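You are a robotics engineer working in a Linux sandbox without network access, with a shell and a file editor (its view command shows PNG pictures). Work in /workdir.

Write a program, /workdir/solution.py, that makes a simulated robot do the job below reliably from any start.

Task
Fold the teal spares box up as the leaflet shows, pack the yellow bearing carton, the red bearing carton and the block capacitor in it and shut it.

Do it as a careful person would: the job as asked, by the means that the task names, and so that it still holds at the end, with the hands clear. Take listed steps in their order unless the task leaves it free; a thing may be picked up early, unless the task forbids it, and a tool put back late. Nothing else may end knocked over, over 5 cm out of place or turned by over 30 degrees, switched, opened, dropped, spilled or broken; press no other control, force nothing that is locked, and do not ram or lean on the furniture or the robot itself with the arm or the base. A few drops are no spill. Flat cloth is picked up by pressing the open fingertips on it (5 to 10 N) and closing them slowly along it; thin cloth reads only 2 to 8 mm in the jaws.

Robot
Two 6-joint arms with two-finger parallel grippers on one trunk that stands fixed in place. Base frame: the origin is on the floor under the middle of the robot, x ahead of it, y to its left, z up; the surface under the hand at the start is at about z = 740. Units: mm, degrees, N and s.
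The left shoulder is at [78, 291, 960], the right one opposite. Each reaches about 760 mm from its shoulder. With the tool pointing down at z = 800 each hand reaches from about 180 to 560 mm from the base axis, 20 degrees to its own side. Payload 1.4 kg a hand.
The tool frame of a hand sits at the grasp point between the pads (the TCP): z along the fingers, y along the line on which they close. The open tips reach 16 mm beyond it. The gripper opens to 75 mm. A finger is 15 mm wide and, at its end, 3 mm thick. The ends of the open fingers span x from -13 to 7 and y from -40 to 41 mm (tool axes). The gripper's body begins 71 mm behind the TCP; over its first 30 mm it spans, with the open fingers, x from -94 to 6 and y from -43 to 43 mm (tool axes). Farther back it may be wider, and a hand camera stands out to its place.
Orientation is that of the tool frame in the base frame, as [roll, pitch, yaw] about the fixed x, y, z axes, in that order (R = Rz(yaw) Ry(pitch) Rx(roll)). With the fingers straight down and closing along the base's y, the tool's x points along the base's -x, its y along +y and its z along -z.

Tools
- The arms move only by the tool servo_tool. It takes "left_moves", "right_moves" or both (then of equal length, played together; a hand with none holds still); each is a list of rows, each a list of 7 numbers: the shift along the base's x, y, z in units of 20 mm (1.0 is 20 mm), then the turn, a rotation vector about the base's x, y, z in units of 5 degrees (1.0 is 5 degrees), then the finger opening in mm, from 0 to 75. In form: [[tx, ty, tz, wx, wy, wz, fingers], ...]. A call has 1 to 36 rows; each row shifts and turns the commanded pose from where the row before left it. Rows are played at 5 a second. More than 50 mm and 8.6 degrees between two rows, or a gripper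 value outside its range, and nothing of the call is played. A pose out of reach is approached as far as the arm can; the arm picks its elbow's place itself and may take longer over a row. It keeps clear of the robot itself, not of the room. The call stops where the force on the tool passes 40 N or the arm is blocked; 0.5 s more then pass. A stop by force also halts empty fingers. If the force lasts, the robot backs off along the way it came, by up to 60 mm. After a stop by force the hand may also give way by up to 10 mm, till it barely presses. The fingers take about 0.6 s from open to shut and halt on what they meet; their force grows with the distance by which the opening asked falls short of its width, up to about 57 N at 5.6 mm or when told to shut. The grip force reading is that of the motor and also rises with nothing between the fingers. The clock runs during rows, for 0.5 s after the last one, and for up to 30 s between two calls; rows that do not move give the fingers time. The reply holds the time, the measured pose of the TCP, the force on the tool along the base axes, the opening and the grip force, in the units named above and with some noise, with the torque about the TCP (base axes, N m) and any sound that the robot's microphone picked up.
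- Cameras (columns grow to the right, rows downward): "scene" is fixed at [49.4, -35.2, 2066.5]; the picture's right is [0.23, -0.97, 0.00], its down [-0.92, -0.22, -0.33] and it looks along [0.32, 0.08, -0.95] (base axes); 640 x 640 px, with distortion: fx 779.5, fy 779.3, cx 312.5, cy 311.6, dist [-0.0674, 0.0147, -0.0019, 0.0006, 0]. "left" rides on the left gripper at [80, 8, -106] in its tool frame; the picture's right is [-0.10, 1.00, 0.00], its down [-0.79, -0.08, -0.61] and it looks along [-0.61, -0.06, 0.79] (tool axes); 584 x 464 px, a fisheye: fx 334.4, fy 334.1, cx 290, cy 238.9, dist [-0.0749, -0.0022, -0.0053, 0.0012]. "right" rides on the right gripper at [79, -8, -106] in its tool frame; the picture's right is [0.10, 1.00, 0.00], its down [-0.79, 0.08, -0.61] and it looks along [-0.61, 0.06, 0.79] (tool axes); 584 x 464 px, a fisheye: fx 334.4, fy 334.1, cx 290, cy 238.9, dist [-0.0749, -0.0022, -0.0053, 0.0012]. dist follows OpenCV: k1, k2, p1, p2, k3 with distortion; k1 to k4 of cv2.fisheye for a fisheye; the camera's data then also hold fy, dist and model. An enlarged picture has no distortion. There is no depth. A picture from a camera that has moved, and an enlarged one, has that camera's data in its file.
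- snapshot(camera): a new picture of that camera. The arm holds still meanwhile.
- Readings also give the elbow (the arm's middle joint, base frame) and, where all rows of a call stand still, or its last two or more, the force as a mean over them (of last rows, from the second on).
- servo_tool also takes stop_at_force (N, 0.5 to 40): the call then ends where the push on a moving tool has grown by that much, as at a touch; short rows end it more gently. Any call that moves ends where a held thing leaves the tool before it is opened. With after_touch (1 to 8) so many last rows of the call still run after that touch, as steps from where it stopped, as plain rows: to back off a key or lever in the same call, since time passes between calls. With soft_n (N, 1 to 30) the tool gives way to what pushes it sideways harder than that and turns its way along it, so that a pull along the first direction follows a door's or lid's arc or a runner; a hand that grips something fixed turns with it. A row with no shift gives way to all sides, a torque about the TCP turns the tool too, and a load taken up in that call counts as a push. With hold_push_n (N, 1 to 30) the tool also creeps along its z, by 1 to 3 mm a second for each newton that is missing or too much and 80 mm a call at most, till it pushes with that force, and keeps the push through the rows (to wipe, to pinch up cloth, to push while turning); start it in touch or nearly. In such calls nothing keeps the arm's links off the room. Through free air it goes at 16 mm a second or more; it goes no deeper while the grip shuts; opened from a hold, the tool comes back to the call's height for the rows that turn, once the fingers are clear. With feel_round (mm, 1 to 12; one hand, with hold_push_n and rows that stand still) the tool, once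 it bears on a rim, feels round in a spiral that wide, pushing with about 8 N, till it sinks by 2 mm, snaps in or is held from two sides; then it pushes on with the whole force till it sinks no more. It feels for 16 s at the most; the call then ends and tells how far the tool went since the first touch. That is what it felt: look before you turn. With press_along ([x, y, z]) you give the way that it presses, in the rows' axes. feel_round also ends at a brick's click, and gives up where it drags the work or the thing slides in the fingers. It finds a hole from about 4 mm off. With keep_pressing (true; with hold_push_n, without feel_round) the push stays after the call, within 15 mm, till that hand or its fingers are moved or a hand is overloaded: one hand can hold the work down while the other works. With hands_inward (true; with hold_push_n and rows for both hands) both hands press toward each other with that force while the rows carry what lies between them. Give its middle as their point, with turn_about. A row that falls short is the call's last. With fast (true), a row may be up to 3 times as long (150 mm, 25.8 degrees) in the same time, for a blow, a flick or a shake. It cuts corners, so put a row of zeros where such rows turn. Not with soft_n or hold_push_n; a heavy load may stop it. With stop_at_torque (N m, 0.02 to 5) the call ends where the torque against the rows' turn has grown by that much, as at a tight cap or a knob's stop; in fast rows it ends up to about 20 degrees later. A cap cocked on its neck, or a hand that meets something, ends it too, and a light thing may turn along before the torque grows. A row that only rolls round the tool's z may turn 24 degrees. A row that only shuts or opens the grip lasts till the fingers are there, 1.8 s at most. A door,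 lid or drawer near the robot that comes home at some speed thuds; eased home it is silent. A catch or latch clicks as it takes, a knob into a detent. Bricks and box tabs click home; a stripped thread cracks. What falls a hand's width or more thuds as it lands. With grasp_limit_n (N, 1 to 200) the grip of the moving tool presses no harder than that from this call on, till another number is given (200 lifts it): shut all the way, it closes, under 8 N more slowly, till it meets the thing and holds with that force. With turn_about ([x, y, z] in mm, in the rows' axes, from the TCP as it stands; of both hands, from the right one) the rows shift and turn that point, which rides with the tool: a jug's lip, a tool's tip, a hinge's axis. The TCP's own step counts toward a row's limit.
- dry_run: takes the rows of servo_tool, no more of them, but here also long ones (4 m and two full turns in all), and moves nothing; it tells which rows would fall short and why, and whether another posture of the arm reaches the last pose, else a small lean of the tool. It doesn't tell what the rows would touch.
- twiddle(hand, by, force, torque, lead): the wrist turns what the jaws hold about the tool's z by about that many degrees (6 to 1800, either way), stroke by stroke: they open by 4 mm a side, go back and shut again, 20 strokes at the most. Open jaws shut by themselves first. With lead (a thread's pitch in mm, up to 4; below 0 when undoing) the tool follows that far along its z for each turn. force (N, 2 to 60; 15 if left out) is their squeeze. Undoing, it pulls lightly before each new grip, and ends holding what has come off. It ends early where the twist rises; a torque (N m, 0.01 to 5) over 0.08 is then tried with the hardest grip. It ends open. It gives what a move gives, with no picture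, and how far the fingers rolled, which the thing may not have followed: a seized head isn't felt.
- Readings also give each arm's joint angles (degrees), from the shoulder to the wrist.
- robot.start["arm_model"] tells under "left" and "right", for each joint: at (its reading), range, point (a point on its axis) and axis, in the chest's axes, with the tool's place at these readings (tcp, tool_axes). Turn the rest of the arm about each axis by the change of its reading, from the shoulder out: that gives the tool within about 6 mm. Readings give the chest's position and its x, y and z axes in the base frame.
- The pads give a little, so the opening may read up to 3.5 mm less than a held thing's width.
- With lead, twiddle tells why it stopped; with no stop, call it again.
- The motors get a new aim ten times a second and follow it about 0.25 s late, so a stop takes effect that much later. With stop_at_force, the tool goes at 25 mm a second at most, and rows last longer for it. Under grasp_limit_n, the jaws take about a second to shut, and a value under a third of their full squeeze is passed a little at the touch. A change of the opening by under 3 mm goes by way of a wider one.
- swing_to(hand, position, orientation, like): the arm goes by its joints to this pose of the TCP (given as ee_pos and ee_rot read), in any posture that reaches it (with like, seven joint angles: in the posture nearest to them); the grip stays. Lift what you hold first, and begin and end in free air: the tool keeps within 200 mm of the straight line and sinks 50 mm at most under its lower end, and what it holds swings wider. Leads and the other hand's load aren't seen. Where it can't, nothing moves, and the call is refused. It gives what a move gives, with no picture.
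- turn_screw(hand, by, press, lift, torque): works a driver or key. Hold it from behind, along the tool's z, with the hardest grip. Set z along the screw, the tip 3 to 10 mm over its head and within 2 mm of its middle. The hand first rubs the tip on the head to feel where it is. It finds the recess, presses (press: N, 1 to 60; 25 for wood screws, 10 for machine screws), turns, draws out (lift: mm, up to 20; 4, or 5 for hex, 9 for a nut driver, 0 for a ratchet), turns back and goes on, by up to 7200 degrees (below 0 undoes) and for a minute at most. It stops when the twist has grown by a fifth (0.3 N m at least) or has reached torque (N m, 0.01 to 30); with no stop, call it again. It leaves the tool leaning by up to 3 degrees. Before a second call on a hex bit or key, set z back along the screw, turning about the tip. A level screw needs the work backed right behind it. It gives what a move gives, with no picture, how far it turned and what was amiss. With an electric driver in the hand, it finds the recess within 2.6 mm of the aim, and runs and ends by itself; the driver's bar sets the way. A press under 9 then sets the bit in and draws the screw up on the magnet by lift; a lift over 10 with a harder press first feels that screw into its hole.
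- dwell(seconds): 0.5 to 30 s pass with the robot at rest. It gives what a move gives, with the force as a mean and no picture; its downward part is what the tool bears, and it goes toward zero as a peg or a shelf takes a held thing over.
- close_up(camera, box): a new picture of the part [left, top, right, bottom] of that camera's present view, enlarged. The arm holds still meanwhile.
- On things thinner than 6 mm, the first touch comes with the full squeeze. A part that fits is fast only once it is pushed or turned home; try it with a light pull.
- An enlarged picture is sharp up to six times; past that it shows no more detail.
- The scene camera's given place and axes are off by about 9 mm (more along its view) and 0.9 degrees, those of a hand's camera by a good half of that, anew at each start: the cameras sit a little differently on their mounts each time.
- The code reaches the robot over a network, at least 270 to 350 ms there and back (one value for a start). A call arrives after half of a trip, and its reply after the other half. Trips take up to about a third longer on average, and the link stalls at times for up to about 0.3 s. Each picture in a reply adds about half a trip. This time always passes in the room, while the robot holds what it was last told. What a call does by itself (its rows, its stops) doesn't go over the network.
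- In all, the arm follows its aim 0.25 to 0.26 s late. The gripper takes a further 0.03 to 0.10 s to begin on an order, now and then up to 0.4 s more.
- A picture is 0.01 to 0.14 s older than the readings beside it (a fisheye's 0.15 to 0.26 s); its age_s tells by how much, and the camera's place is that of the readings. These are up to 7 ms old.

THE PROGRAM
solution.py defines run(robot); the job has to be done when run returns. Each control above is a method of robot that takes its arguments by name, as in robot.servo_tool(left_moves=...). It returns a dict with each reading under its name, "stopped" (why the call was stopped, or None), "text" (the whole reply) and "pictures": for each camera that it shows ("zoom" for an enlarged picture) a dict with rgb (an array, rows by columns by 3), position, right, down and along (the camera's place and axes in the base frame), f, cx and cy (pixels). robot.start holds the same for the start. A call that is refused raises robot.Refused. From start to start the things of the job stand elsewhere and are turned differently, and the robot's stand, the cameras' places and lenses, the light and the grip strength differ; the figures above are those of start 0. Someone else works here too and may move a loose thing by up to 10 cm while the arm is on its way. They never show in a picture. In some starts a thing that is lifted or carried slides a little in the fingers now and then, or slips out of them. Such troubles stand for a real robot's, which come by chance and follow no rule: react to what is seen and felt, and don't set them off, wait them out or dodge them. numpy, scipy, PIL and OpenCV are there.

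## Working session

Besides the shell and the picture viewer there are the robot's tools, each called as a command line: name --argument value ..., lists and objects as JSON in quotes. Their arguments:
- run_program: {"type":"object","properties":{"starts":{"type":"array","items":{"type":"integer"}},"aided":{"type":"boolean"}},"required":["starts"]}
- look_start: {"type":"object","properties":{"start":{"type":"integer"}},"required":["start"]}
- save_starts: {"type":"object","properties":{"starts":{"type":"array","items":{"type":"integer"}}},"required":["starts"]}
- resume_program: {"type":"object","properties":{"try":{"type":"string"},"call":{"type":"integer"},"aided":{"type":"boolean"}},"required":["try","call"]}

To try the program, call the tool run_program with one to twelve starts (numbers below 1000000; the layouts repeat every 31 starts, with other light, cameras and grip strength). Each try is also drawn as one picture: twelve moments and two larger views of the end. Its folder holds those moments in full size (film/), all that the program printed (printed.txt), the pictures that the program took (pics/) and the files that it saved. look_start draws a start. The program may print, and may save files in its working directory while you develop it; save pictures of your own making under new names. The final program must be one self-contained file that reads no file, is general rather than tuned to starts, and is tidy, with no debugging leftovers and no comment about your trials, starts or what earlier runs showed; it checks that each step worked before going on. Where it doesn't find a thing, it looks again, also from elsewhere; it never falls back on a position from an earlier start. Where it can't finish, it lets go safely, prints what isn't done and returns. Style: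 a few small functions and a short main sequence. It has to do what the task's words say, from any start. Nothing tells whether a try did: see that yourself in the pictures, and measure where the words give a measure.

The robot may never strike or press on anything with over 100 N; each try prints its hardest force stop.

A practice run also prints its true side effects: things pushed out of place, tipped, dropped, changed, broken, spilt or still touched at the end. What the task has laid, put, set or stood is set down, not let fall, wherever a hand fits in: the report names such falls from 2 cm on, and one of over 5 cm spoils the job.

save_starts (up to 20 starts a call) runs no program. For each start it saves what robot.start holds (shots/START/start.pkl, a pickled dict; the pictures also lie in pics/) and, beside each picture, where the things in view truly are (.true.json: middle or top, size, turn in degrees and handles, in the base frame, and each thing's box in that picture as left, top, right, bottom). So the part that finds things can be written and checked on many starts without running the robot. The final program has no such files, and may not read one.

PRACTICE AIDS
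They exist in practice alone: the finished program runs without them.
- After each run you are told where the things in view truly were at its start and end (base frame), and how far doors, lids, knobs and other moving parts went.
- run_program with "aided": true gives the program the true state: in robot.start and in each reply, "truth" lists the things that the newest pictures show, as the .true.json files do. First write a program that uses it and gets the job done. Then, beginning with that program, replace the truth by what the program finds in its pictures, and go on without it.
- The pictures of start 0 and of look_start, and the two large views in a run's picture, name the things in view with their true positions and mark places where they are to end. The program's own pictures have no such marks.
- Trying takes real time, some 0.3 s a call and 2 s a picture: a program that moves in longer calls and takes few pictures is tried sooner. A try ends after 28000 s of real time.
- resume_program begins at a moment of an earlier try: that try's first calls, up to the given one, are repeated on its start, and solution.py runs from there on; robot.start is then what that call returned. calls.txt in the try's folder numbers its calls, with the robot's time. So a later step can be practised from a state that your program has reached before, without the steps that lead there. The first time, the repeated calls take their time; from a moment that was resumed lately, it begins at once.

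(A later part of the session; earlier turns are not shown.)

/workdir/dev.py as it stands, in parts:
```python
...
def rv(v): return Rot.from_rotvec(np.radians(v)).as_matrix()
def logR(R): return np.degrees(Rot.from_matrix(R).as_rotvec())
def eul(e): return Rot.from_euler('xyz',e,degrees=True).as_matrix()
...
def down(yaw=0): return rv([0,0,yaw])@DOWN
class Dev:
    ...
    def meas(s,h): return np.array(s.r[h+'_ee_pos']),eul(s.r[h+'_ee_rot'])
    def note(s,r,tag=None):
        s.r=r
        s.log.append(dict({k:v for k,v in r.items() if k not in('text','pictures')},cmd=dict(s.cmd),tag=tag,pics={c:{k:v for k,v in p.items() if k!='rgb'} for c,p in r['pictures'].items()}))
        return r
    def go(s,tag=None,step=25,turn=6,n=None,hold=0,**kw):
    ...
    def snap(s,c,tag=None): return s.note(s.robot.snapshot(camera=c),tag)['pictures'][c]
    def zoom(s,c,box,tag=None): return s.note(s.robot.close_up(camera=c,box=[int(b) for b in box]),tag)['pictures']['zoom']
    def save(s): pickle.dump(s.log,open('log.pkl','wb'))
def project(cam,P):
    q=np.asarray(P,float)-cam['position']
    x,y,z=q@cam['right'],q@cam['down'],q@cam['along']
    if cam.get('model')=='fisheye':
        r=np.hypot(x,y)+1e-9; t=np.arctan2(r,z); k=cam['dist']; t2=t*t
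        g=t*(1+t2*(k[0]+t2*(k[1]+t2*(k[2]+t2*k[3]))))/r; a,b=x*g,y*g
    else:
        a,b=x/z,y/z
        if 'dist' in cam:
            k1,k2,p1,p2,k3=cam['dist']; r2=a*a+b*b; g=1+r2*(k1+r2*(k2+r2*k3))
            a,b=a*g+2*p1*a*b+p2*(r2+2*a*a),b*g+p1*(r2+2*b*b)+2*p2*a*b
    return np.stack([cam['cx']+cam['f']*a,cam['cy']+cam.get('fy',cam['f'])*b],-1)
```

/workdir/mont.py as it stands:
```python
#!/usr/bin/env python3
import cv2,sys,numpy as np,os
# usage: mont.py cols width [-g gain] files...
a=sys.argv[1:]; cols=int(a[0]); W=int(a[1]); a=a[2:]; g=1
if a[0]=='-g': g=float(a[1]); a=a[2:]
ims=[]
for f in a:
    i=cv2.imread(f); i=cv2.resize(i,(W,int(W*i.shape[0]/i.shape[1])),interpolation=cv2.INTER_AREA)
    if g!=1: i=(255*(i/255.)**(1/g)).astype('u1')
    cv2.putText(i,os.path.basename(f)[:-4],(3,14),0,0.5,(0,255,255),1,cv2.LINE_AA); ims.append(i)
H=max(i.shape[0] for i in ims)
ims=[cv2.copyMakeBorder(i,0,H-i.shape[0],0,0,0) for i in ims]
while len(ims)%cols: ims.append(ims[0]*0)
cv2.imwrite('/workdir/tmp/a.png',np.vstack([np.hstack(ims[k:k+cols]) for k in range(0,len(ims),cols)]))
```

View /workdir/tmp/a.png

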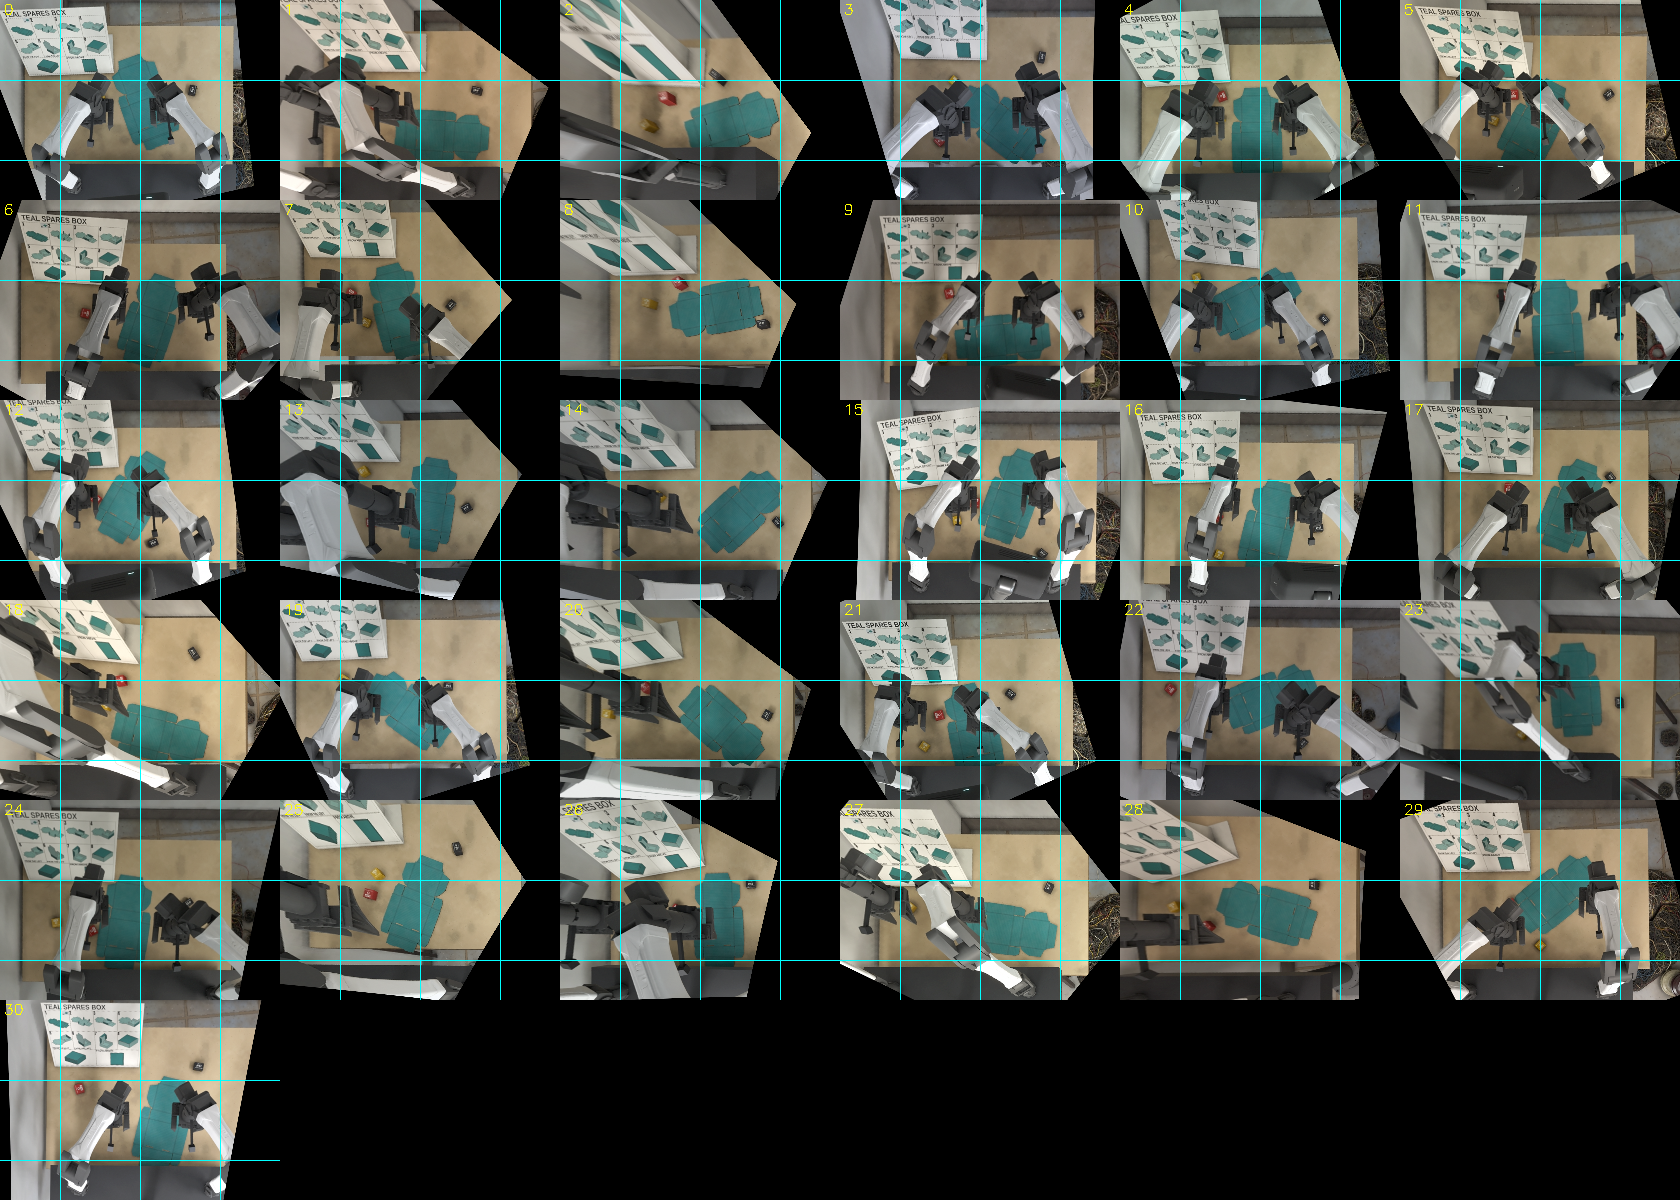

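```bash
cd /workdir
cat > solution.py <<'E'
import sys; sys.path.insert(0,'/workdir')
from dev import *
def run(robot):
    D=Dev(robot); rng=np.random.default_rng(1)
    park={'left':([280,340,1000],down(),75),'right':([280,-340,1000],down(),75)}
    D.go(**park,step=40); D.snap('scene','park')
    for h,sg in(('left',1),('right',-1)):
        for i in range(22):
            p=[rng.uniform(290,470),-40+sg*rng.uniform(-70,150),rng.uniform(790,900)]
            az=np.degrees(np.arctan2(p[1]-sg*300,p[0]-60))
            t=rng.uniform(-25,25,2) if i%3 else np.zeros(2)
            R=rv([t[0],t[1],0])@down(az+rng.uniform(-100,100))
            D.go(**{h:(p,R,[75,0,40][i%3])},step=45,turn=8.4,hold=2)
            D.snap(h,'cal')
        D.go(**{h:park[h]},step=40,turn=8)
    D.save()
E
```

```text
(no output)
```

run_program --starts '[0,6]'

```text
start 0: the program ran to its end; ended at 149 s after 92 calls; force stops 0; side effects: none; picture: runs/005_start0/film.png
truly, at the start (base frame, mm): teal spares box middle [426.0, -35.0, 741.0], turned -70.0 degrees; bearing carton middle [488.0, 198.0, 748.0], turned -161.0 degrees; teal spares box inside top [428.0, -35.0, 743.0], turned -70.0 degrees; bearing carton middle [477.0, 281.0, 748.0], turned 140.0 degrees; block capacitor middle [535.0, -254.0, 750.0], turned 168.0 degrees; teal spares box wall top middle [310.0, -77.0, 741.0], turned to -0.0 degrees (shut 90.0, open 0.0); teal spares box inner wall middle [285.0, -86.0, 741.0], turned to 0.0 degrees (shut 90.0, open 0.0); teal spares box front wall middle [336.0, -68.0, 741.0], turned to -0.0 degrees (shut 90.0, open 0.0); teal spares box right front ear middle [369.0, -163.0, 741.0], turned to -0.0 degrees (shut 90.0, open 0.0); teal spares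 box left front ear middle [300.0, 26.0, 741.0], turned to -0.0 degrees (shut 90.0, open 0.0); teal spares box right side middle [460.0, -130.0, 741.0], turned to -0.0 degrees (shut 90.0, open 0.0); teal spares box left side middle [392.0, 59.0, 741.0], turned to -0.0 degrees (shut 90.0, open 0.0); teal spares box back wall middle [516.0, -3.0, 741.0], turned to -0.0 degrees (shut 90.0, open 0.0); teal spares box right back ear middle [550.0, -98.0, 741.0], turned to 0.0 degrees (shut 90.0, open 0.0); teal spares box left back ear middle [482.0, 91.0, 741.0], turned to 0.0 degrees (shut 90.0, open 0.0); teal spares box lid middle [601.0, 28.0, 741.0], turned to 0.0 degrees (shut 90.0, open 0.0)
truly, at the end (base frame, mm): teal spares box middle [426.0, -35.0, 741.0], turned -70.0 degrees; bearing carton middle [488.0, 198.0, 748.0], turned -161.0 degrees; teal spares box inside top [427.0, -34.0, 743.0], turned -70.0 degrees; bearing carton middle [477.0, 281.0, 748.0], turned 140.0 degrees; block capacitor middle [535.0, -254.0, 750.0], turned 168.0 degrees; teal spares box right front ear middle [368.0, -163.0, 741.0], turned to 0.0 degrees (shut 90.0, open 0.0); teal spares box inner wall middle [284.0, -86.0, 742.0], turned to -0.0 degrees (shut 90.0, open 0.0); teal spares box wall top middle [310.0, -77.0, 742.0], turned to -0.0 degrees (shut 90.0, open 0.0); teal spares box right side middle [460.0, -130.0, 741.0], turned to -0.0 degrees (shut 90.0, open 0.0); teal spares box front wall middle [336.0, -68.0, 742.0], turned to 0.0 degrees (shut 90.0, open 0.0); teal spares box left front ear middle [300.0, 26.0, 742.0], turned to 0.0 degrees (shut 90.0, open 0.0); teal spares box left side middle [392.0, 60.0, 742.0], turned to 0.0 degrees (shut 90.0, open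 0.0); teal spares box left back ear middle [481.0, 92.0, 742.0], turned to 0.0 degrees (shut 90.0, open 0.0); teal spares box right back ear middle [549.0, -97.0, 741.0], turned to -0.0 degrees (shut 90.0, open 0.0)
truly, parts that move: teal spares box wall top turns from 90 (shut) to 0 (open) degrees: -0 at the start, -0 to -0 on the way, -0 at the end; teal spares box inner wall turns from 90 (shut) to 0 (open) degrees: 0 at the start, 0 to 0 on the way, -0 at the end; teal spares box front wall turns from 90 (shut) to 0 (open) degrees: -0 at the start, -0 to -0 on the way, 0 at the end; teal spares box right front ear turns from 90 (shut) to 0 (open) degrees: -0 at the start, -0 to -0 on the way, 0 at the end; teal spares box left front ear turns from 90 (shut) to 0 (open) degrees: -0 at the start, -0 to -0 on the way, 0 at the end; teal spares box right side turns from 90 (shut) to 0 (open) degrees: -0 at the start, -0 to -0 on the way, -0 at the end; teal spares box left side turns from 90 (shut) to 0 (open) degrees: -0 at the start, -0 to -0 on the way, 0 at the end; teal spares box back wall turns from 90 (shut) to 0 (open) degrees: -0 at the start, -0 to -0 on the way, -0 at the end
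STOP None stopped in row 15 (left hand): the arm was blocked (forearm on something outside); the commanded pose is now the measured one

start 6: the program ran to its end; ended at 145 s after 92 calls; force stops 0; side effects: none; picture: runs/005_start6/film.png
truly, at the start (base frame, mm): teal spares box middle [363.0, -48.0, 741.0], turned -108.0 degrees; bearing carton middle [486.0, 194.0, 748.0], turned -75.0 degrees; teal spares box inside top [364.0, -49.0, 743.0], turned -108.0 degrees; bearing carton middle [450.0, 261.0, 748.0], turned -13.0 degrees; block capacitor middle [470.0, -304.0, 750.0], turned 48.0 degrees; teal spares box right side middle [331.0, -144.0, 741.0], turned to -0.0 degrees (shut 90.0, open 0.0); teal spares box right back ear middle [421.0, -173.0, 741.0], turned to 0.0 degrees (shut 90.0, open 0.0); teal spares box left front ear middle [302.0, 78.0, 741.0], turned to -0.0 degrees (shut 90.0, open 0.0); teal spares box left side middle [394.0, 48.0, 741.0], turned to -0.0 degrees (shut 90.0, open 0.0); teal spares box back wall middle [454.0, -78.0, 741.0], turned to -0.0 degrees (shut 90.0, open 0.0); teal spares box right front ear middle [238.0, -113.0, 741.0], turned to -0.0 degrees (shut 90.0, open 0.0); teal spares box right lid wing middle [514.0, -193.0, 741.0], turned to 0.0 degrees (shut 90.0, open 0.0); teal spares box front wall middle [272.0, -18.0, 741.0], turned to -0.0 degrees (shut 90.0, open 0.0); teal spares box lid middle [539.0, -107.0, 741.0], turned to 0.0 degrees (shut 90.0, open 0.0); teal spares box left back ear middle [485.0, 17.0, 741.0], turned to 0.0 degrees (shut 90.0, open 0.0); teal spares box wall top middle [246.0, -9.0, 741.0], turned to -0.0 degrees (shut 90.0, open 0.0)
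truly, at the end (base frame, mm): teal spares box middle [357.0, -43.0, 741.0], turned -108.0 degrees; bearing carton middle [486.0, 194.0, 748.0], turned -75.0 degrees; teal spares box inside top [358.0, -43.0, 743.0], turned -108.0 degrees; bearing carton middle [450.0, 261.0, 748.0], turned -13.0 degrees; block capacitor middle [470.0, -304.0, 750.0], turned 48.0 degrees; teal spares box left front ear middle [294.0, 83.0, 742.0], turned to 0.0 degrees (shut 90.0, open 0.0); teal spares box left side middle [387.0, 53.0, 742.0], turned to 0.0 degrees (shut 90.0, open 0.0); teal spares box inner wall middle [214.0, 3.0, 742.0], turned to -0.0 degrees (shut 90.0, open 0.0); teal spares box wall top middle [239.0, -5.0, 742.0], turned to -0.0 degrees (shut 90.0, open 0.0); teal spares box right side middle [326.0, -139.0, 741.0], turned to -0.0 degrees (shut 90.0, open 0.0); teal spares box front wall middle [265.0, -14.0, 742.0], turned to 0.0 degrees (shut 90.0, open 0.0); teal spares box right back ear middle [417.0, -167.0, 742.0], turned to 0.0 degrees (shut 90.0, open 0.0); teal spares box right front ear middle [233.0, -109.0, 742.0], turned to 0.0 degrees (shut 90.0, open 0.0); teal spares box left back ear middle [478.0, 24.0, 742.0], turned to 0.0 degrees (shut 90.0, open 0.0); teal spares box right lid wing middle [509.0, -186.0, 742.0], turned to 0.0 degrees (shut 90.0, open 0.0); teal spares box back wall middle [448.0, -72.0, 741.0], turned to -0.0 degrees (shut 90.0, open 0.0)
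truly, parts that move: teal spares box right side turns from 90 (shut) to 0 (open) degrees: -0 at the start, -0 to -0 on the way, -0 at the end; teal spares box right back ear turns from 90 (shut) to 0 (open) degrees: 0 at the start, 0 to 0 on the way, 0 at the end; teal spares box left front ear turns from 90 (shut) to 0 (open) degrees: -0 at the start, -0 to -0 on the way, 0 at the end; teal spares box left side turns from 90 (shut) to 0 (open) degrees: -0 at the start, -0 to -0 on the way, 0 at the end; teal spares box back wall turns from 90 (shut) to 0 (open) degrees: -0 at the start, -0 to -0 on the way, -0 at the end; teal spares box right front ear turns from 90 (shut) to 0 (open) degrees: -0 at the start, -0 to -0 on the way, 0 at the end; teal spares box right lid wing turns from 90 (shut) to 0 (open) degrees: 0 at the start, 0 to 0 on the way, 0 at the end; teal spares box front wall turns from 90 (shut) to 0 (open) degrees: -0 at the start, -0 to -0 on the way, 0 at the end
```

```bash
ls /workdir/runs
```

```text
003_start0
004_start8
005_start0
005_start6
```

```bash
cd /workdir; ls -la --time-style=full-iso runs/005_start0/{solution.py,log.pkl,film.png} runs/005_start6/{solution.py,log.pkl,film.png} runs/005_start0/pics/0{00,02,04,06,08}_*.png; python3 - <<'E'
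from dev import *
L=pickle.load(open('runs/005_start6/log.pkl','rb'))
for i,l in enumerate(L):
    if l['stopped']: print(i,l['time'],l['stopped'],l['left_ee_pos'],l['left_ee_rot'],l['left_elbow'],l['left_joint angles'],l['cmd']['left'][0])
print(min(l['left_ee_pos'][2] for l in L),min(l['right_ee_pos'][2] for l in L))
E

```

```text
-rw-r--r-- 1 agent agent 1132670 1970-01-01 00:00:00.000000000 +0000 runs/005_start0/film.png
-rw-r--r-- 1 agent agent   82964 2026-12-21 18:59:46.190494078 +0000 runs/005_start0/log.pkl
-rw-r--r-- 1 agent agent  310463 1970-01-01 00:00:00.000000000 +0000 runs/005_start0/pics/000_left.png
-rw-r--r-- 1 agent agent  305223 1970-01-01 00:00:00.000000000 +0000 runs/005_start0/pics/000_right.png
-rw-r--r-- 1 agent agent  530243 1970-01-01 00:00:00.000000000 +0000 runs/005_start0/pics/000_scene.png
-rw-r--r-- 1 agent agent  502286 1970-01-01 00:00:00.000000000 +0000 runs/005_start0/pics/002_scene.png
-rw-r--r-- 1 agent agent  298010 1970-01-01 00:00:00.000000000 +0000 runs/005_start0/pics/004_left.png
-rw-r--r-- 1 agent agent     744 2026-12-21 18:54:49.867843576 +0000 runs/005_start0/solution.py
-rw-r--r-- 1 agent agent 1094225 1970-01-01 00:00:00.000000000 +0000 runs/005_start6/film.png
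-rw-r--r-- 1 agent agent   82396 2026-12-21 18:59:34.582494191 +0000 runs/005_start6/log.pkl
-rw-r--r-- 1 agent agent     744 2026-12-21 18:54:49.600703612 +0000 runs/005_start6/solution.pyls: cannot access 'runs/005_start0/pics/006_*.png': No such file or directory
ls: cannot access 'runs/005_start0/pics/008_*.png': No such file or directory
Traceback (most recent call last):
  File "<stdin>", line 5, in <module>
  File "<stdin>", line 5, in <genexpr>
KeyError: 'left_ee_pos'
```

View /workdir/runs/005_start6/film.png

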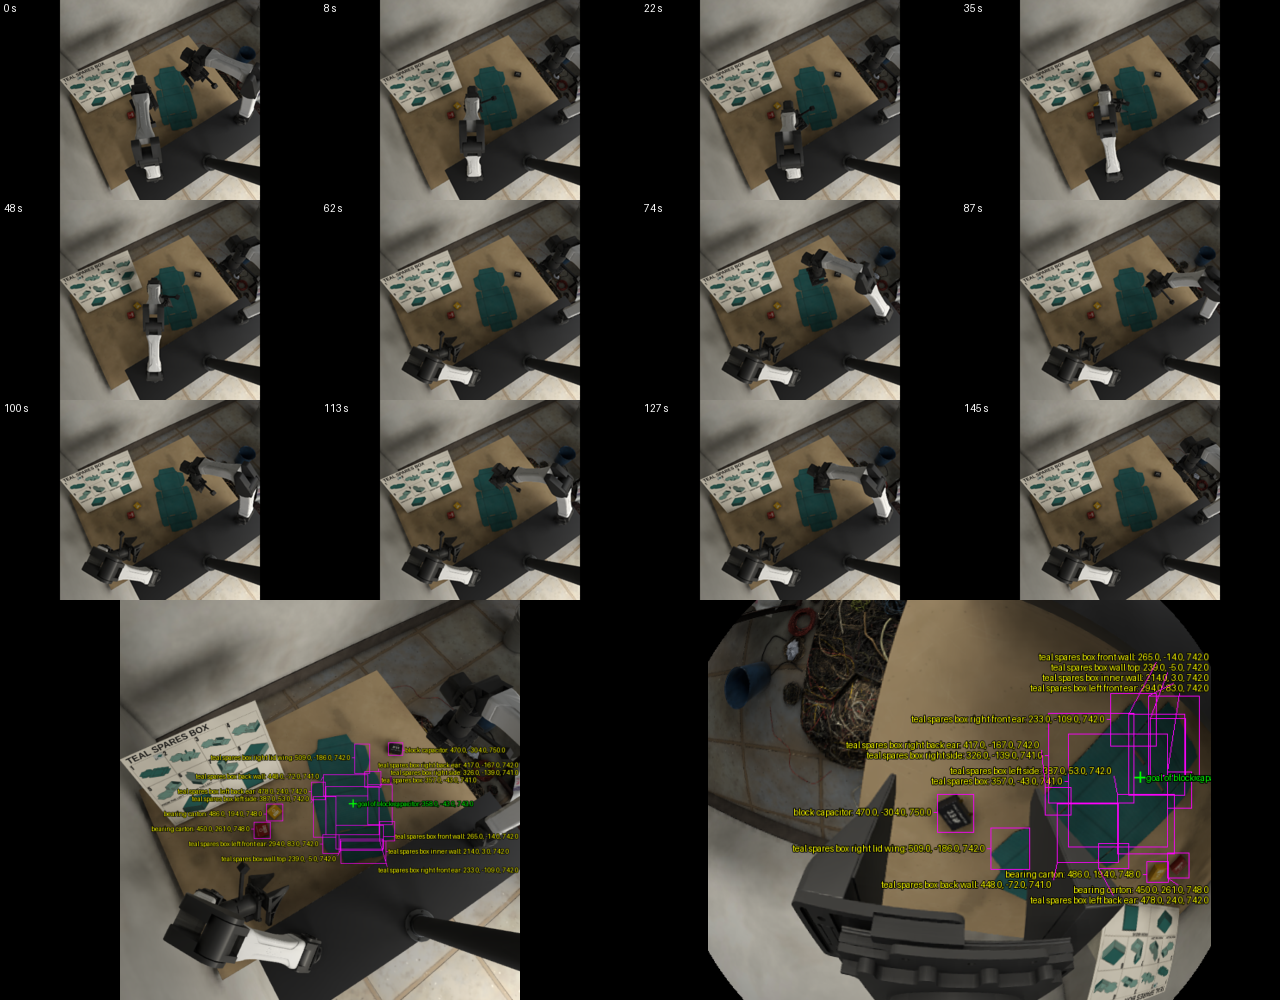

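```bash
cd /workdir; python3 - <<'E'
from dev import *
L=pickle.load(open('runs/005_start0/log.pkl','rb'))
for i,l in enumerate(L):
    if l['stopped']: print(i,l['time'],l['stopped'],l['left_ee_pos'],l['left_ee_rot'],l['left_elbow'],l['left_joint angles'],l['cmd']['left'][0])
print(L[1].keys(), L[3]['pics'])
E
sed -i 's/        s.r=r$/        s.r=dict(s.r,**r)/' dev.py
cat > vis.py <<'E'
from dev import *
from scipy.optimize import least_squares
from scipy.ndimage import map_coordinates
HALF=np.array([(-173,0),(-173,23),(-175.7,25),(-175.7,59),(-173,61),(-173,70.7),(-126.5,73.5),(-119.6,73.7),(-119.6,79.4),(-127.8,79.4),(-127.8,112.3),(-108,122.7),(-68.2,122.7),(-68.2,124.5),(68.2,124.5),(68.2,122.7),(104.5,122.7),(123.3,112.3),(123.3,79.6),(119.7,76.5),(119.7,72),(126,72),(127.5,79),(133,87),(146,98),(170,111.7),(231,111.7),(245,72),(252.7,72),(252.7,66.5),(293,55.5),(293,0)])
OUT=np.vstack([HALF,HALF[::-1][1:-1]*[1,-1]])
def tealness(rgb):
    f=rgb.astype('f4'); return (f[...,1]+f[...,2]-2*f[...,0])/(f.sum(-1)+30)
def samples(poly,step=4,minlen=12):
    P=[];N=[];I=[]
    for i in range(len(poly)):
        a,b=poly[i],poly[(i+1)%len(poly)]; L=np.linalg.norm(b-a)
        if L<minlen: continue
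        t=(b-a)/L
        for s in np.arange(3,L-2.9,step): P.append(a+t*s);N.append([-t[1],t[0]]);I.append(i)
    return np.array(P),np.array(N),np.array(I)
def moved(cam,R,t):
    c=dict(cam); c['position']=R@cam['position']+t
    for k in('right','down','along'): c[k]=R@cam[k]
    return c
def edges(cam,rgb,P,N,rad):
    a=project(cam,P); T=np.cross(N,[0,0,1.]); t=project(cam,P+T)-a; t/=np.linalg.norm(t,axis=1)[:,None]
    n=np.stack([-t[:,1],t[:,0]],1); n*=np.sign(((project(cam,P+N)-a)*n).sum(1))[:,None]
    s=np.arange(-rad-4,rad+4.01,.5); q=a[:,None]+s[None,:,None]*n[:,None]
    f=rgb.astype('f4'); lin=f[...,1]+f[...,2]-2*f[...,0]
    g=lambda im:map_coordinates(im,[q[...,1],q[...,0]],order=1,cval=np.nan)
    L=g(lin); Tn=g(tealness(rgb))
    k=4; d=L[:,:-2*k]-L[:,2*k:]
    ok=(Tn[:,:-2*k]>.2)&(Tn[:,2*k:]<.12)
    d=np.where(ok,d,0); d=np.nan_to_num(d)
    j=np.clip(d.argmax(1),4,d.shape[1]-5)+k; r=np.arange(len(P))
    W=L[r[:,None],j[:,None]+np.arange(-7,8)]; Tw=Tn[r[:,None],j[:,None]+np.arange(-7,8)]
    hi=W[:,:2].mean(1); lo=W[:,-2:].mean(1)
    e=s[j]+(((W-lo[:,None])/(hi-lo+1e-6)[:,None]).sum(1)-7.5)*.5
    good=(d.max(1)>15)&(Tw[:,-1]<-.04)&(Tw[:,0]>.2)&np.isfinite(e)
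    return a+np.nan_to_num(e)[:,None]*n,n,good
def fit_cam(cam,rgb,P,N,rads=(30,15,6,3)):
    for rad in rads:
        q,n,g=edges(cam,rgb,P,N,rad)
        def mk(x): R=rv(x[:3]); return moved(cam,R,cam['position']-R@cam['position']+x[3:])
        def res(x): return np.r_[((project(mk(x),P[g])-q[g])*n[g]).sum(1),x[:3]*.05,x[3:]*(.2 if rad>10 else .02)]
        o=least_squares(res,np.zeros(6),loss='soft_l1' if rad>10 else 'cauchy',f_scale=max(.5,rad/6)); cam=mk(o.x)
    r=o.fun[:-6]
    return cam,g,r,q,n
def loadpic(path):
    import json
    c=json.load(open(path+'.json')); c={k:(np.array(v) if isinstance(v,list) else v) for k,v in c.items()}
    c['rgb']=cv2.imread(path+'.png')[:,:,::-1]; return c
def place(P2,c,yaw,z=742.7):
    return np.c_[P2,np.zeros(len(P2))]@rv([0,0,yaw]).T+[c[0],c[1],z]
E
cat > tmp/cal1.py <<'E'
import sys; sys.path.insert(0,'/workdir')
from vis import *
import glob
BP=pickle.load(open('tmp/boxposes.pkl','rb'))
P2,N2,I=samples(OUT)
res={}
for s in (0,6):
    c,yaw=BP[s]; P=place(P2,c,yaw); N=place(N2,(0,0),yaw,0)
    L=pickle.load(open(f'runs/005_start{s}/log.pkl','rb'))
    files=sorted(f[:-4] for f in glob.glob(f'runs/005_start{s}/pics/*.png') if '000_' not in f and 'scene' not in f)
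    idx=[i for i,l in enumerate(L) if l['tag']=='cal']
    for f,i in zip(files,idx):
        cam=loadpic(f); h='left' if 'left' in f else 'right'; l=L[i-1]
        c2,g,r,q,n=fit_cam(cam,cam['rgb'],P,N,(40,30,15,6,3,3))
        A=lambda c:np.stack([c['right'],c['down'],c['along']],1)
        dR=A(c2)@A(cam).T; tcp=np.array(l[h+'_ee_pos']); dt=c2['position']+dR@(tcp-cam['position'])-tcp
        if i%4==3: print(s,h[0],g.sum(),round(np.median(abs(r)),2),'dR',logR(dR),'tool',logR(dR)@eul(l[h+'_ee_rot']),'dtcp',dt,'q',l[h+'_joint angles'])
        res[s,f]=dict(h=h,cam={k:v for k,v in cam.items() if k!='rgb'},c2={k:v for k,v in c2.items() if k!='rgb'},l=l,g=g,r=r,q=q,n=n,prev=L[i-3] if i>3 else None)
pickle.dump(res,open('tmp/cal1.pkl','wb'))
E
python3 tmp/cal1.py
```

```text
46 66.1 stopped in row 15 (left hand): the arm was blocked (forearm on something outside); the commanded pose is now the measured one [211.1, 378.2, 890.5] [161.0, -34.3, -70.5] [122.9, 389.1, 1209.5] [-53.1, 20.0, 0.0, 121.1, 74.9, 74.7, 45.5] [ 280.  340. 1000.]
dict_keys(['stopped', 'taken', 'cmd', 'tag', 'pics']) {'left': {'position': array([335.2,  37.4, 913.6]), 'right': array([-0.8,  0.6, -0. ]), 'down': array([0.5, 0.6, 0.6]), 'along': array([ 0.4,  0.5, -0.8]), 'f': 334.4, 'cx': 290.0, 'cy': 238.9, 'fy': 334.1, 'dist': array([-0.1, -0. , -0. ,  0. ]), 'model': 'fisheye', 'age_s': 0.2}}
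0 l 109 0.35 dR [0.4 6.7 1.4] tool [-5.9  3.3 -1.4] dtcp [-22.2  -8.1  35.3] q [24.9, 33.9, 0.0, 101.3, 44.8, 89.9, 82.6]
0 l 110 0.08 dR [ 2.7  2.9 -0.3] tool [-3.  -2.7  0.3] dtcp [ 0.1  4.4 -4.1] q [28.6, 30.2, 0.0, 104.3, 47.0, 89.4, 117.6]
0 l 117 0.07 dR [ 2.9  2.4 -0.4] tool [-2.7 -2.6 -0.4] dtcp [ 0.7  4.2 -4.1] q [35.6, 37.7, 0.0, 94.0, 64.1, 81.7, 117.4]
0 l 82 0.05 dR [ 1.1  3.1 -0.6] tool [-3.1 -1.2 -0.4] dtcp [ 1.4  4.3 -1.3] q [25.1, 20.8, 0.0, 123.8, 39.3, 72.3, 117.2]
0 l 250 0.11 dR [ 1.9  1.8 -0.1] tool [-2.5 -0.3 -0.5] dtcp [ 1.2  7.4 -3.7] q [41.0, 43.2, 0.0, 78.8, 69.3, 76.7, 91.3]
0 l 66 0.05 dR [ 0.1  1.2 -0.4] tool [-1.2  0.2 -0.3] dtcp [3.7 3.5 2.8] q [18.0, 39.3, 0.0, 127.0, 37.7, 52.6, 86.3]
0 l 131 0.09 dR [ 1.8  1.6 -0.2] tool [-2.4  0.4 -0.3] dtcp [ 0.7  8.6 -3.5] q [38.8, 62.8, 0.0, 58.9, 72.8, 81.5, 70.0]
0 l 53 0.07 dR [0.5 0.7 0. ] tool [-0.8  0.4 -0.2] dtcp [1.1 7.7 1.1] q [31.6, 66.5, 0.0, 58.5, 87.0, 82.4, 57.9]
0 l 169 0.13 dR [ 1.   1.7 -0.4] tool [-1.9  0.7 -0.5] dtcp [ 0.4  4.8 -0.3] q [27.3, 59.2, 0.0, 70.2, 69.4, 64.1, 63.7]
0 l 73 0.06 dR [-0.8  0.7 -1. ] tool [-1.3  0.5  0.4] dtcp [ 5.9  2.2 -0.6] q [13.5, 31.6, 0.0, 146.4, -4.3, 51.4, 115.4]
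0 l 131 0.09 dR [ 1.9  1.6 -0.1] tool [-1.5  1.9 -0.3] dtcp [ 1.4  9.4 -0.2] q [39.5, 55.7, 0.0, 69.5, 72.7, 82.6, 28.5]
6 l 104 0.1 dR [ 2.6 -0.3 -3.2] tool [-1.2 -2.3  3.2] dtcp [-5.4 -6.6  4.4] q [24.8, 33.3, 0.0, 102.2, 44.6, 89.8, 82.5]
6 l 125 0.14 dR [ 0.7  0.7 -3.3] tool [-0.7 -0.8  3.3] dtcp [ 0.4 -7.9  3.7] q [28.7, 30.4, 0.0, 104.3, 46.8, 89.3, 117.6]
6 l 105 0.1 dR [-0.5  1.  -2.8] tool [-0.9 -0.2  2.8] dtcp [ 2.9 -8.   4.4] q [35.9, 37.7, 0.0, 94.3, 63.4, 81.6, 117.3]
6 l 101 0.1 dR [ 0.   0.1 -3.2] tool [-0.9 -0.6  3. ] dtcp [ 1.9 -6.8  5.9] q [24.7, 19.3, 0.0, 126.0, 37.7, 72.1, 117.9]
6 l 214 0.13 dR [ 0.  -0.3 -3.1] tool [-0.5 -0.8  3. ] dtcp [-2.3 -3.3  4.3] q [40.0, 41.0, 0.0, 82.7, 66.4, 76.9, 92.0]
6 l 78 0.09 dR [-0.7 -2.5 -3. ] tool [ 0.3 -1.3  3.7] dtcp [ 3.1 -4.4  8.9] q [16.9, 38.0, 0.0, 128.8, 36.7, 52.9, 87.5]
6 l 181 0.14 dR [ 0.2 -0.1 -3.2] tool [-0.8 -0.7  3. ] dtcp [-3.3 -1.6  4.4] q [37.7, 60.8, 0.0, 62.3, 70.2, 81.3, 70.5]
6 l 86 0.18 dR [-1.   0.7 -2.8] tool [-0.6 -0.2  3. ] dtcp [ 0.1 -4.2  6.4] q [34.0, 64.2, 0.0, 59.3, 87.5, 81.1, 72.9]
6 l 182 0.12 dR [-0.5 -0.8 -3.2] tool [-0.6 -0.8  3.2] dtcp [-1.8 -3.1  5.8] q [29.9, 56.3, 0.0, 72.8, 66.8, 63.3, 80.1]
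6 l 100 0.17 dR [ 0.  -1.1 -2.7] tool [-0.7 -0.6  2.8] dtcp [ 5.2 -9.1  5.9] q [22.4, 36.9, 0.0, 131.1, 7.9, 50.5, 116.4]
6 l 146 0.17 dR [-1.2 -0.8 -3.3] tool [-1.  -0.9  3.4] dtcp [ 9.  -7.3  7.7] q [25.9, 71.4, 0.0, 55.5, 87.6, 59.9, 65.3]
```

```bash
cd /workdir; cat > tmp/cal2.py <<'E'
import sys; sys.path.insert(0,'/workdir')
from vis import *
np.set_printoptions(precision=2)
res=pickle.load(open('tmp/cal1.pkl','rb'))
J=[0,1,3,4,5,6]
def mkfk(m):
    at=np.array(m['at'])[J]; pt=np.array(m['point'])[J]+[0,0,960]; ax=np.array(m['axis'])[J]; ax/=np.linalg.norm(ax,axis=1)[:,None]
    R0=Rot.from_matrix(np.array(m['tool_axes']).T).as_matrix(); p0=np.array(m['tcp'])+[0,0,960]
    def fk(q):
        R=np.eye(3);t=np.zeros(3);P=[];A=[]
        for j in range(6):
            P.append(R@pt[j]+t);A.append(R@ax[j])
            r=rv(ax[j]*(q[j]-at[j])); t=t+R@(pt[j]-r@pt[j]); R=R@r
        return R@p0+t,R@R0,np.array(P),np.array(A)
    return fk
def tau(p,R,P,A):
    C=[(P[1]+P[2])/2,(P[2]+P[3])/2,(P[3]+P[4])/2,(P[4]+P[5])/2,p+R@[-40,0,-90]]; M=[1.47,.98,.47,.4,.7]
    return np.array([sum(A[j]@np.cross(C[k]-P[j],[0,0,-9.81e-3*M[k]]) for k in range(max(0,j-1),5)) for j in range(6)])
Am=lambda c:Rot.from_matrix(np.stack([c['right'],c['down'],c['along']],1)).as_matrix()
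if __name__=='__main__':
  for s in (0,6):
    st=pickle.load(open(f'shots/{s}/start.pkl','rb'))
    for h in('left','right'):
        fk=mkfk(st['arm_model'][h]); D=[v for (s_,f),v in res.items() if s_==s and v['h']==h and v['g'].sum()>60 and np.median(abs(v['r']))<.25]
        rows=[];E=[]
        for v in D:
            l=v['l'];q=np.array(l[h+'_joint angles'])[J];p,R,P,A=fk(q); pm=np.array(l[h+'_ee_pos']);Rm=eul(l[h+'_ee_rot'])
            E.append(np.r_[p-pm,logR(R@Rm.T)])
            dR=Am(v['c2'])@Am(v['cam']).T; dt=v['c2']['position']+dR@(pm-v['cam']['position'])-pm
            Jm=np.vstack([np.cross(A,pm-P).T*np.pi/180,A.T])
            rows.append((np.r_[dt,logR(dR)],Jm,tau(p,R,P,A),Rm,l['time'],q,pm))
        print(s,h,len(D),'fk err',np.abs(E).max(0))
        for name in('off','off+sag','off+sag+mount','+drift','+back','+base'):
            Ms=[];b=[]
            for e,Jm,t,Rm,tm,q,pm in rows:
                M=[Jm]
                if name!='off': M.append((Jm*t)[:,1:5])
                if name not in('off','off+sag'): M.append(np.block([[Rm,np.zeros((3,3))],[np.zeros((3,3)),Rm]]))
                if name[0]=='+': M.append(np.eye(6)[:,:2]*tm/100)
                if name in('+back','+base'): M.append((Jm*np.tanh(t/.05))[:,3:])
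                if name=='+base': M.append(np.eye(6)[:,:3])
                w=np.array([1,1,1,4,4,4]); Ms.append(np.hstack(M)*w[:,None]); b.append(e*w)
            M=np.vstack(Ms);b=np.concatenate(b); x=np.linalg.solve(M.T@M+.01*np.eye(M.shape[1]),M.T@b); r=(b-M@x).reshape(-1,6)/w
            print('  ',name,'rms',r.std(0),x if name in('+drift','+back') else '')
E
python3 tmp/cal2.py
```

```text
0 left 18 fk err [0.48 0.43 0.49 0.09 0.07 0.1 ]
   off rms [1.5  1.8  2.47 0.72 0.66 0.33] 
   off+sag rms [1.33 2.29 1.68 0.57 0.54 0.37] 
   off+sag+mount rms [1.15 1.86 0.8  0.58 0.46 0.32] 
   +drift rms [1.08 1.71 0.72 0.58 0.47 0.32] [-1.01  2.4  -1.91  1.38  0.26 -0.17 -0.07  0.3  -0.3  -3.04  2.25  0.55 -4.41 -0.48 -0.77  1.04  5.36 -0.48]
   +back rms [1.09 1.78 0.74 0.57 0.47 0.29] [-1.    2.33 -1.91  1.37  0.63 -0.24 -0.07  0.3  -0.32 -2.71  2.29  0.63 -4.23 -0.52 -0.75  1.    5.51 -0.18  0.03 -0.45  0.63]
   +base rms [1.05 1.05 0.93 0.57 0.45 0.25] 
0 right 22 fk err [0.51 0.57 0.5  0.1  0.11 0.11]
   off rms [1.98 1.51 1.01 0.24 0.27 0.2 ] 
   off+sag rms [1.84 1.51 0.94 0.23 0.21 0.2 ] 
   off+sag+mount rms [0.89 1.25 0.9  0.16 0.14 0.2 ] 
   +drift rms [0.78 1.02 0.88 0.17 0.12 0.2 ] [ 0.24 -1.12  1.83 -0.51  0.67 -3.59  0.08 -0.25  0.68  0.71  2.18 -0.47 -1.46  0.23 -0.31 -0.42  2.29  1.5 ]
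   +back rms [0.8  1.01 0.89 0.17 0.11 0.2 ] [ 0.24 -1.06  1.8  -0.53  0.67 -3.37  0.08 -0.25  0.57  0.57  2.2  -0.64 -1.54  0.24 -0.3  -0.63  2.24  1.46  0.05  0.02 -0.25]
   +base rms [0.53 0.86 0.9  0.17 0.09 0.2 ] 
6 left 20 fk err [0.36 0.53 0.38 0.14 0.08 0.12]
   off rms [4.92 3.05 2.86 0.71 0.58 0.32] 
   off+sag rms [4.44 3.05 2.75 0.68 0.54 0.32] 
   off+sag+mount rms [3.23 3.06 1.98 0.66 0.52 0.27] 
   +drift rms [2.64 2.2  1.47 0.63 0.49 0.26] [-0.26 -1.04  0.15  0.67  0.49 -4.28  0.08 -0.03  0.79  0.65  9.78 -0.89 -2.38 -0.49 -0.08 -0.82 17.26 -7.64]
   +back rms [2.59 2.36 1.45 0.57 0.48 0.24] [-0.16 -1.27  0.26  0.61  1.72 -4.71  0.09 -0.03  0.85  2.11  9.4  -1.3  -1.89 -0.55 -0.16 -1.46 18.78 -6.24 -0.06 -1.75 -0.8 ]
   +base rms [2.1  1.96 1.51 0.54 0.55 0.24] 
6 right 22 fk err [0.44 0.62 0.55 0.12 0.14 0.11]
   off rms [5.25 4.57 2.04 0.48 0.36 0.26] 
   off+sag rms [4.46 4.48 2.01 0.65 0.23 0.26] 
   off+sag+mount rms [1.63 4.13 1.58 0.55 0.27 0.24] 
   +drift rms [2.69 2.19 1.41 0.3  0.15 0.23] [-1.58  2.86 -0.22  3.64  0.43 -4.74 -0.07 -0.29  0.34  0.23  5.36 -2.83 -8.73  0.11  0.22 -1.04 11.59 -0.61]
   +back rms [2.67 2.2  1.41 0.29 0.16 0.23] [-1.58  2.74 -0.15  3.65  0.43 -4.43 -0.07 -0.3   0.54  0.27  5.32 -3.04 -8.63  0.11  0.22 -1.35 11.69 -0.54 -0.1   0.   -0.25]
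   +base rms [0.78 1.02 1.26 0.22 0.12 0.24] 
```

```bash
cd /workdir
cat >> vis.py <<'E'
class Exp(Dev):
    """experiments in the box frame with the true box pose"""
    def __init__(s,robot,c,yaw):
        super().__init__(robot); s.setbox(c,yaw); s.C={h:(np.eye(3),np.zeros(3)) for h in s.cmd}; s.out=open('out.txt','w')
    def setbox(s,c,yaw): s.c=np.array([c[0],c[1],740.]); s.yaw=yaw; s.B=rv([0,0,yaw])
    def correct(s,h):
        cam=s.snap(h,'corr'); P2,N2,I=samples(OUT); P=place(P2,s.c,s.yaw); N=place(N2,(0,0),s.yaw,0)
        c2,g,r,q,n=fit_cam(moved(cam,*s.C[h]),cam['rgb'],P,N,(40,30,15,6,3,3))
        A=lambda c:Rot.from_matrix(np.stack([c['right'],c['down'],c['along']],1)).as_matrix()
        dR=A(c2)@A(cam).T; s.C[h]=(dR,c2['position']-dR@cam['position'])
        s.say('corr',h,g.sum(),np.median(abs(r)).round(2),logR(dR),dR@s.meas(h)[0]+s.C[h][1]-s.meas(h)[0])
    def say(s,*a): print(*a,file=s.out,flush=True)
    def tgt(s,h,p,R,w,pt=(0,0,16)):
        Rw=s.B@R; pw=s.c+s.B@np.array(p,float)-Rw@np.array(pt,float); dR,dt=s.C[h]
        return dR.T@(pw-dt),dR.T@Rw,w
    def at(s,h,pt=(0,0,16)):
        p,R=s.meas(h); dR,dt=s.C[h]; return s.B.T@(dR@(p+R@np.array(pt,float))+dt-s.c)
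    def ang(s):
        o=''
        for t in s.r.get('truth',[]):
            n=t['name'][16:]
            if t['name']=='teal spares box': o=f"box {s.B.T@(np.array(t['centre'])-s.c)} y{t['yaw']+90-s.yaw:.0f} t{t['tilt']} "+o
            if 'now' in t and abs(t['now'])>1: o+=f"{''.join(w[0] for w in n.split()) if ' ' in n else n}={t['now']:.0f} "
        return o
    def st(s,h,tag,pt=(0,0,16)):
        s.say(f"{len(s.log)} {tag} {h[0]} at",s.at(h,pt),'e',s.B.T@(s.meas(h)[0]-s.cmd[h][0]),'F',s.B.T@s.r[h+'_ft_force'],s.ang(),s.r['stopped'] or '')
    def path(s,h,pts,tag=None,**kw):
        rows=[]
        for p,R,w in pts:
            p0,R0=s.cmd[h]; d=p-p0; a=logR(R@R0.T); n=int(max(1,np.ceil(np.linalg.norm(d)/45),np.ceil(np.linalg.norm(a)/8.4)))
            rows+=[[*map(float,d/n/20),*map(float,a/n/5),float(w)]]*n; s.cmd[h]=(p,R); s.w[h]=w
        for k in range(0,len(rows),36):
            r=s.note(s.robot.servo_tool(**{h+'_moves':rows[k:k+36]},**kw),tag)
            if r['stopped']: s.say('STOP',r['stopped']); break
    def film(s,p=(0,0,20),r=200):
        sc=s.robot.start['pictures']['scene']; q=s.c+s.B@np.array(p,float); c=project(sc,q); k=r*sc['f']/np.linalg.norm(q-sc['position'])
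        s.zoom('scene',np.clip([c[0]-k,c[1]-k,c[0]+k,c[1]+k],0,639))
E
cat > solution.py <<'E'
import sys,time; sys.path.insert(0,'/workdir')
from vis import *
def run(robot):
    c,yaw=pickle.load(open('/workdir/tmp/boxposes.pkl','rb'))[13]
    D=Exp(robot,c,yaw); T=D.tgt; L,Rr='left','right'
    RL=rv([-20,0,0])@down(0); RR=rv([30,0,0])@down(0); pt=(-1,-20,16)
    D.go(left=T(L,(0,30,70),RL,0),right=T(Rr,(0,-140,60),RR,40,pt),hold=2,step=40)
    D.correct(L); D.correct(Rr)
    D.go(left=T(L,(0,30,12),RL,0),right=T(Rr,(0,-135,12),RR,40,pt)); D.st(L,'above'); D.st(Rr,'above',pt)
    for z in (6,3,0,-3,-6,-9):
        D.go(left=T(L,(0,30,z),RL,0)); D.st(L,f'z{z}')
    for z in (6,3,0,-3):
        D.go(right=T(Rr,(0,-135,z),RR,40,pt)); D.st(Rr,f'z{z}',pt)
    D.snap(Rr)
    for v,z in[(-128,-2),(-124,-2),(-120,-2),(-116,-2),(-116,3),(-116,8),(-115,13),(-110,18),(-100,20)]:
        D.go(right=T(Rr,(0,v,z),RR,40,pt)); D.st(Rr,f'{v},{z}',pt)
        if z in(8,20): D.film()
    D.go(right=T(Rr,(0,-135,20),RR,40,pt)); D.st(Rr,'back',pt); D.film()
    D.save()
E
```

```text
(no output)
```

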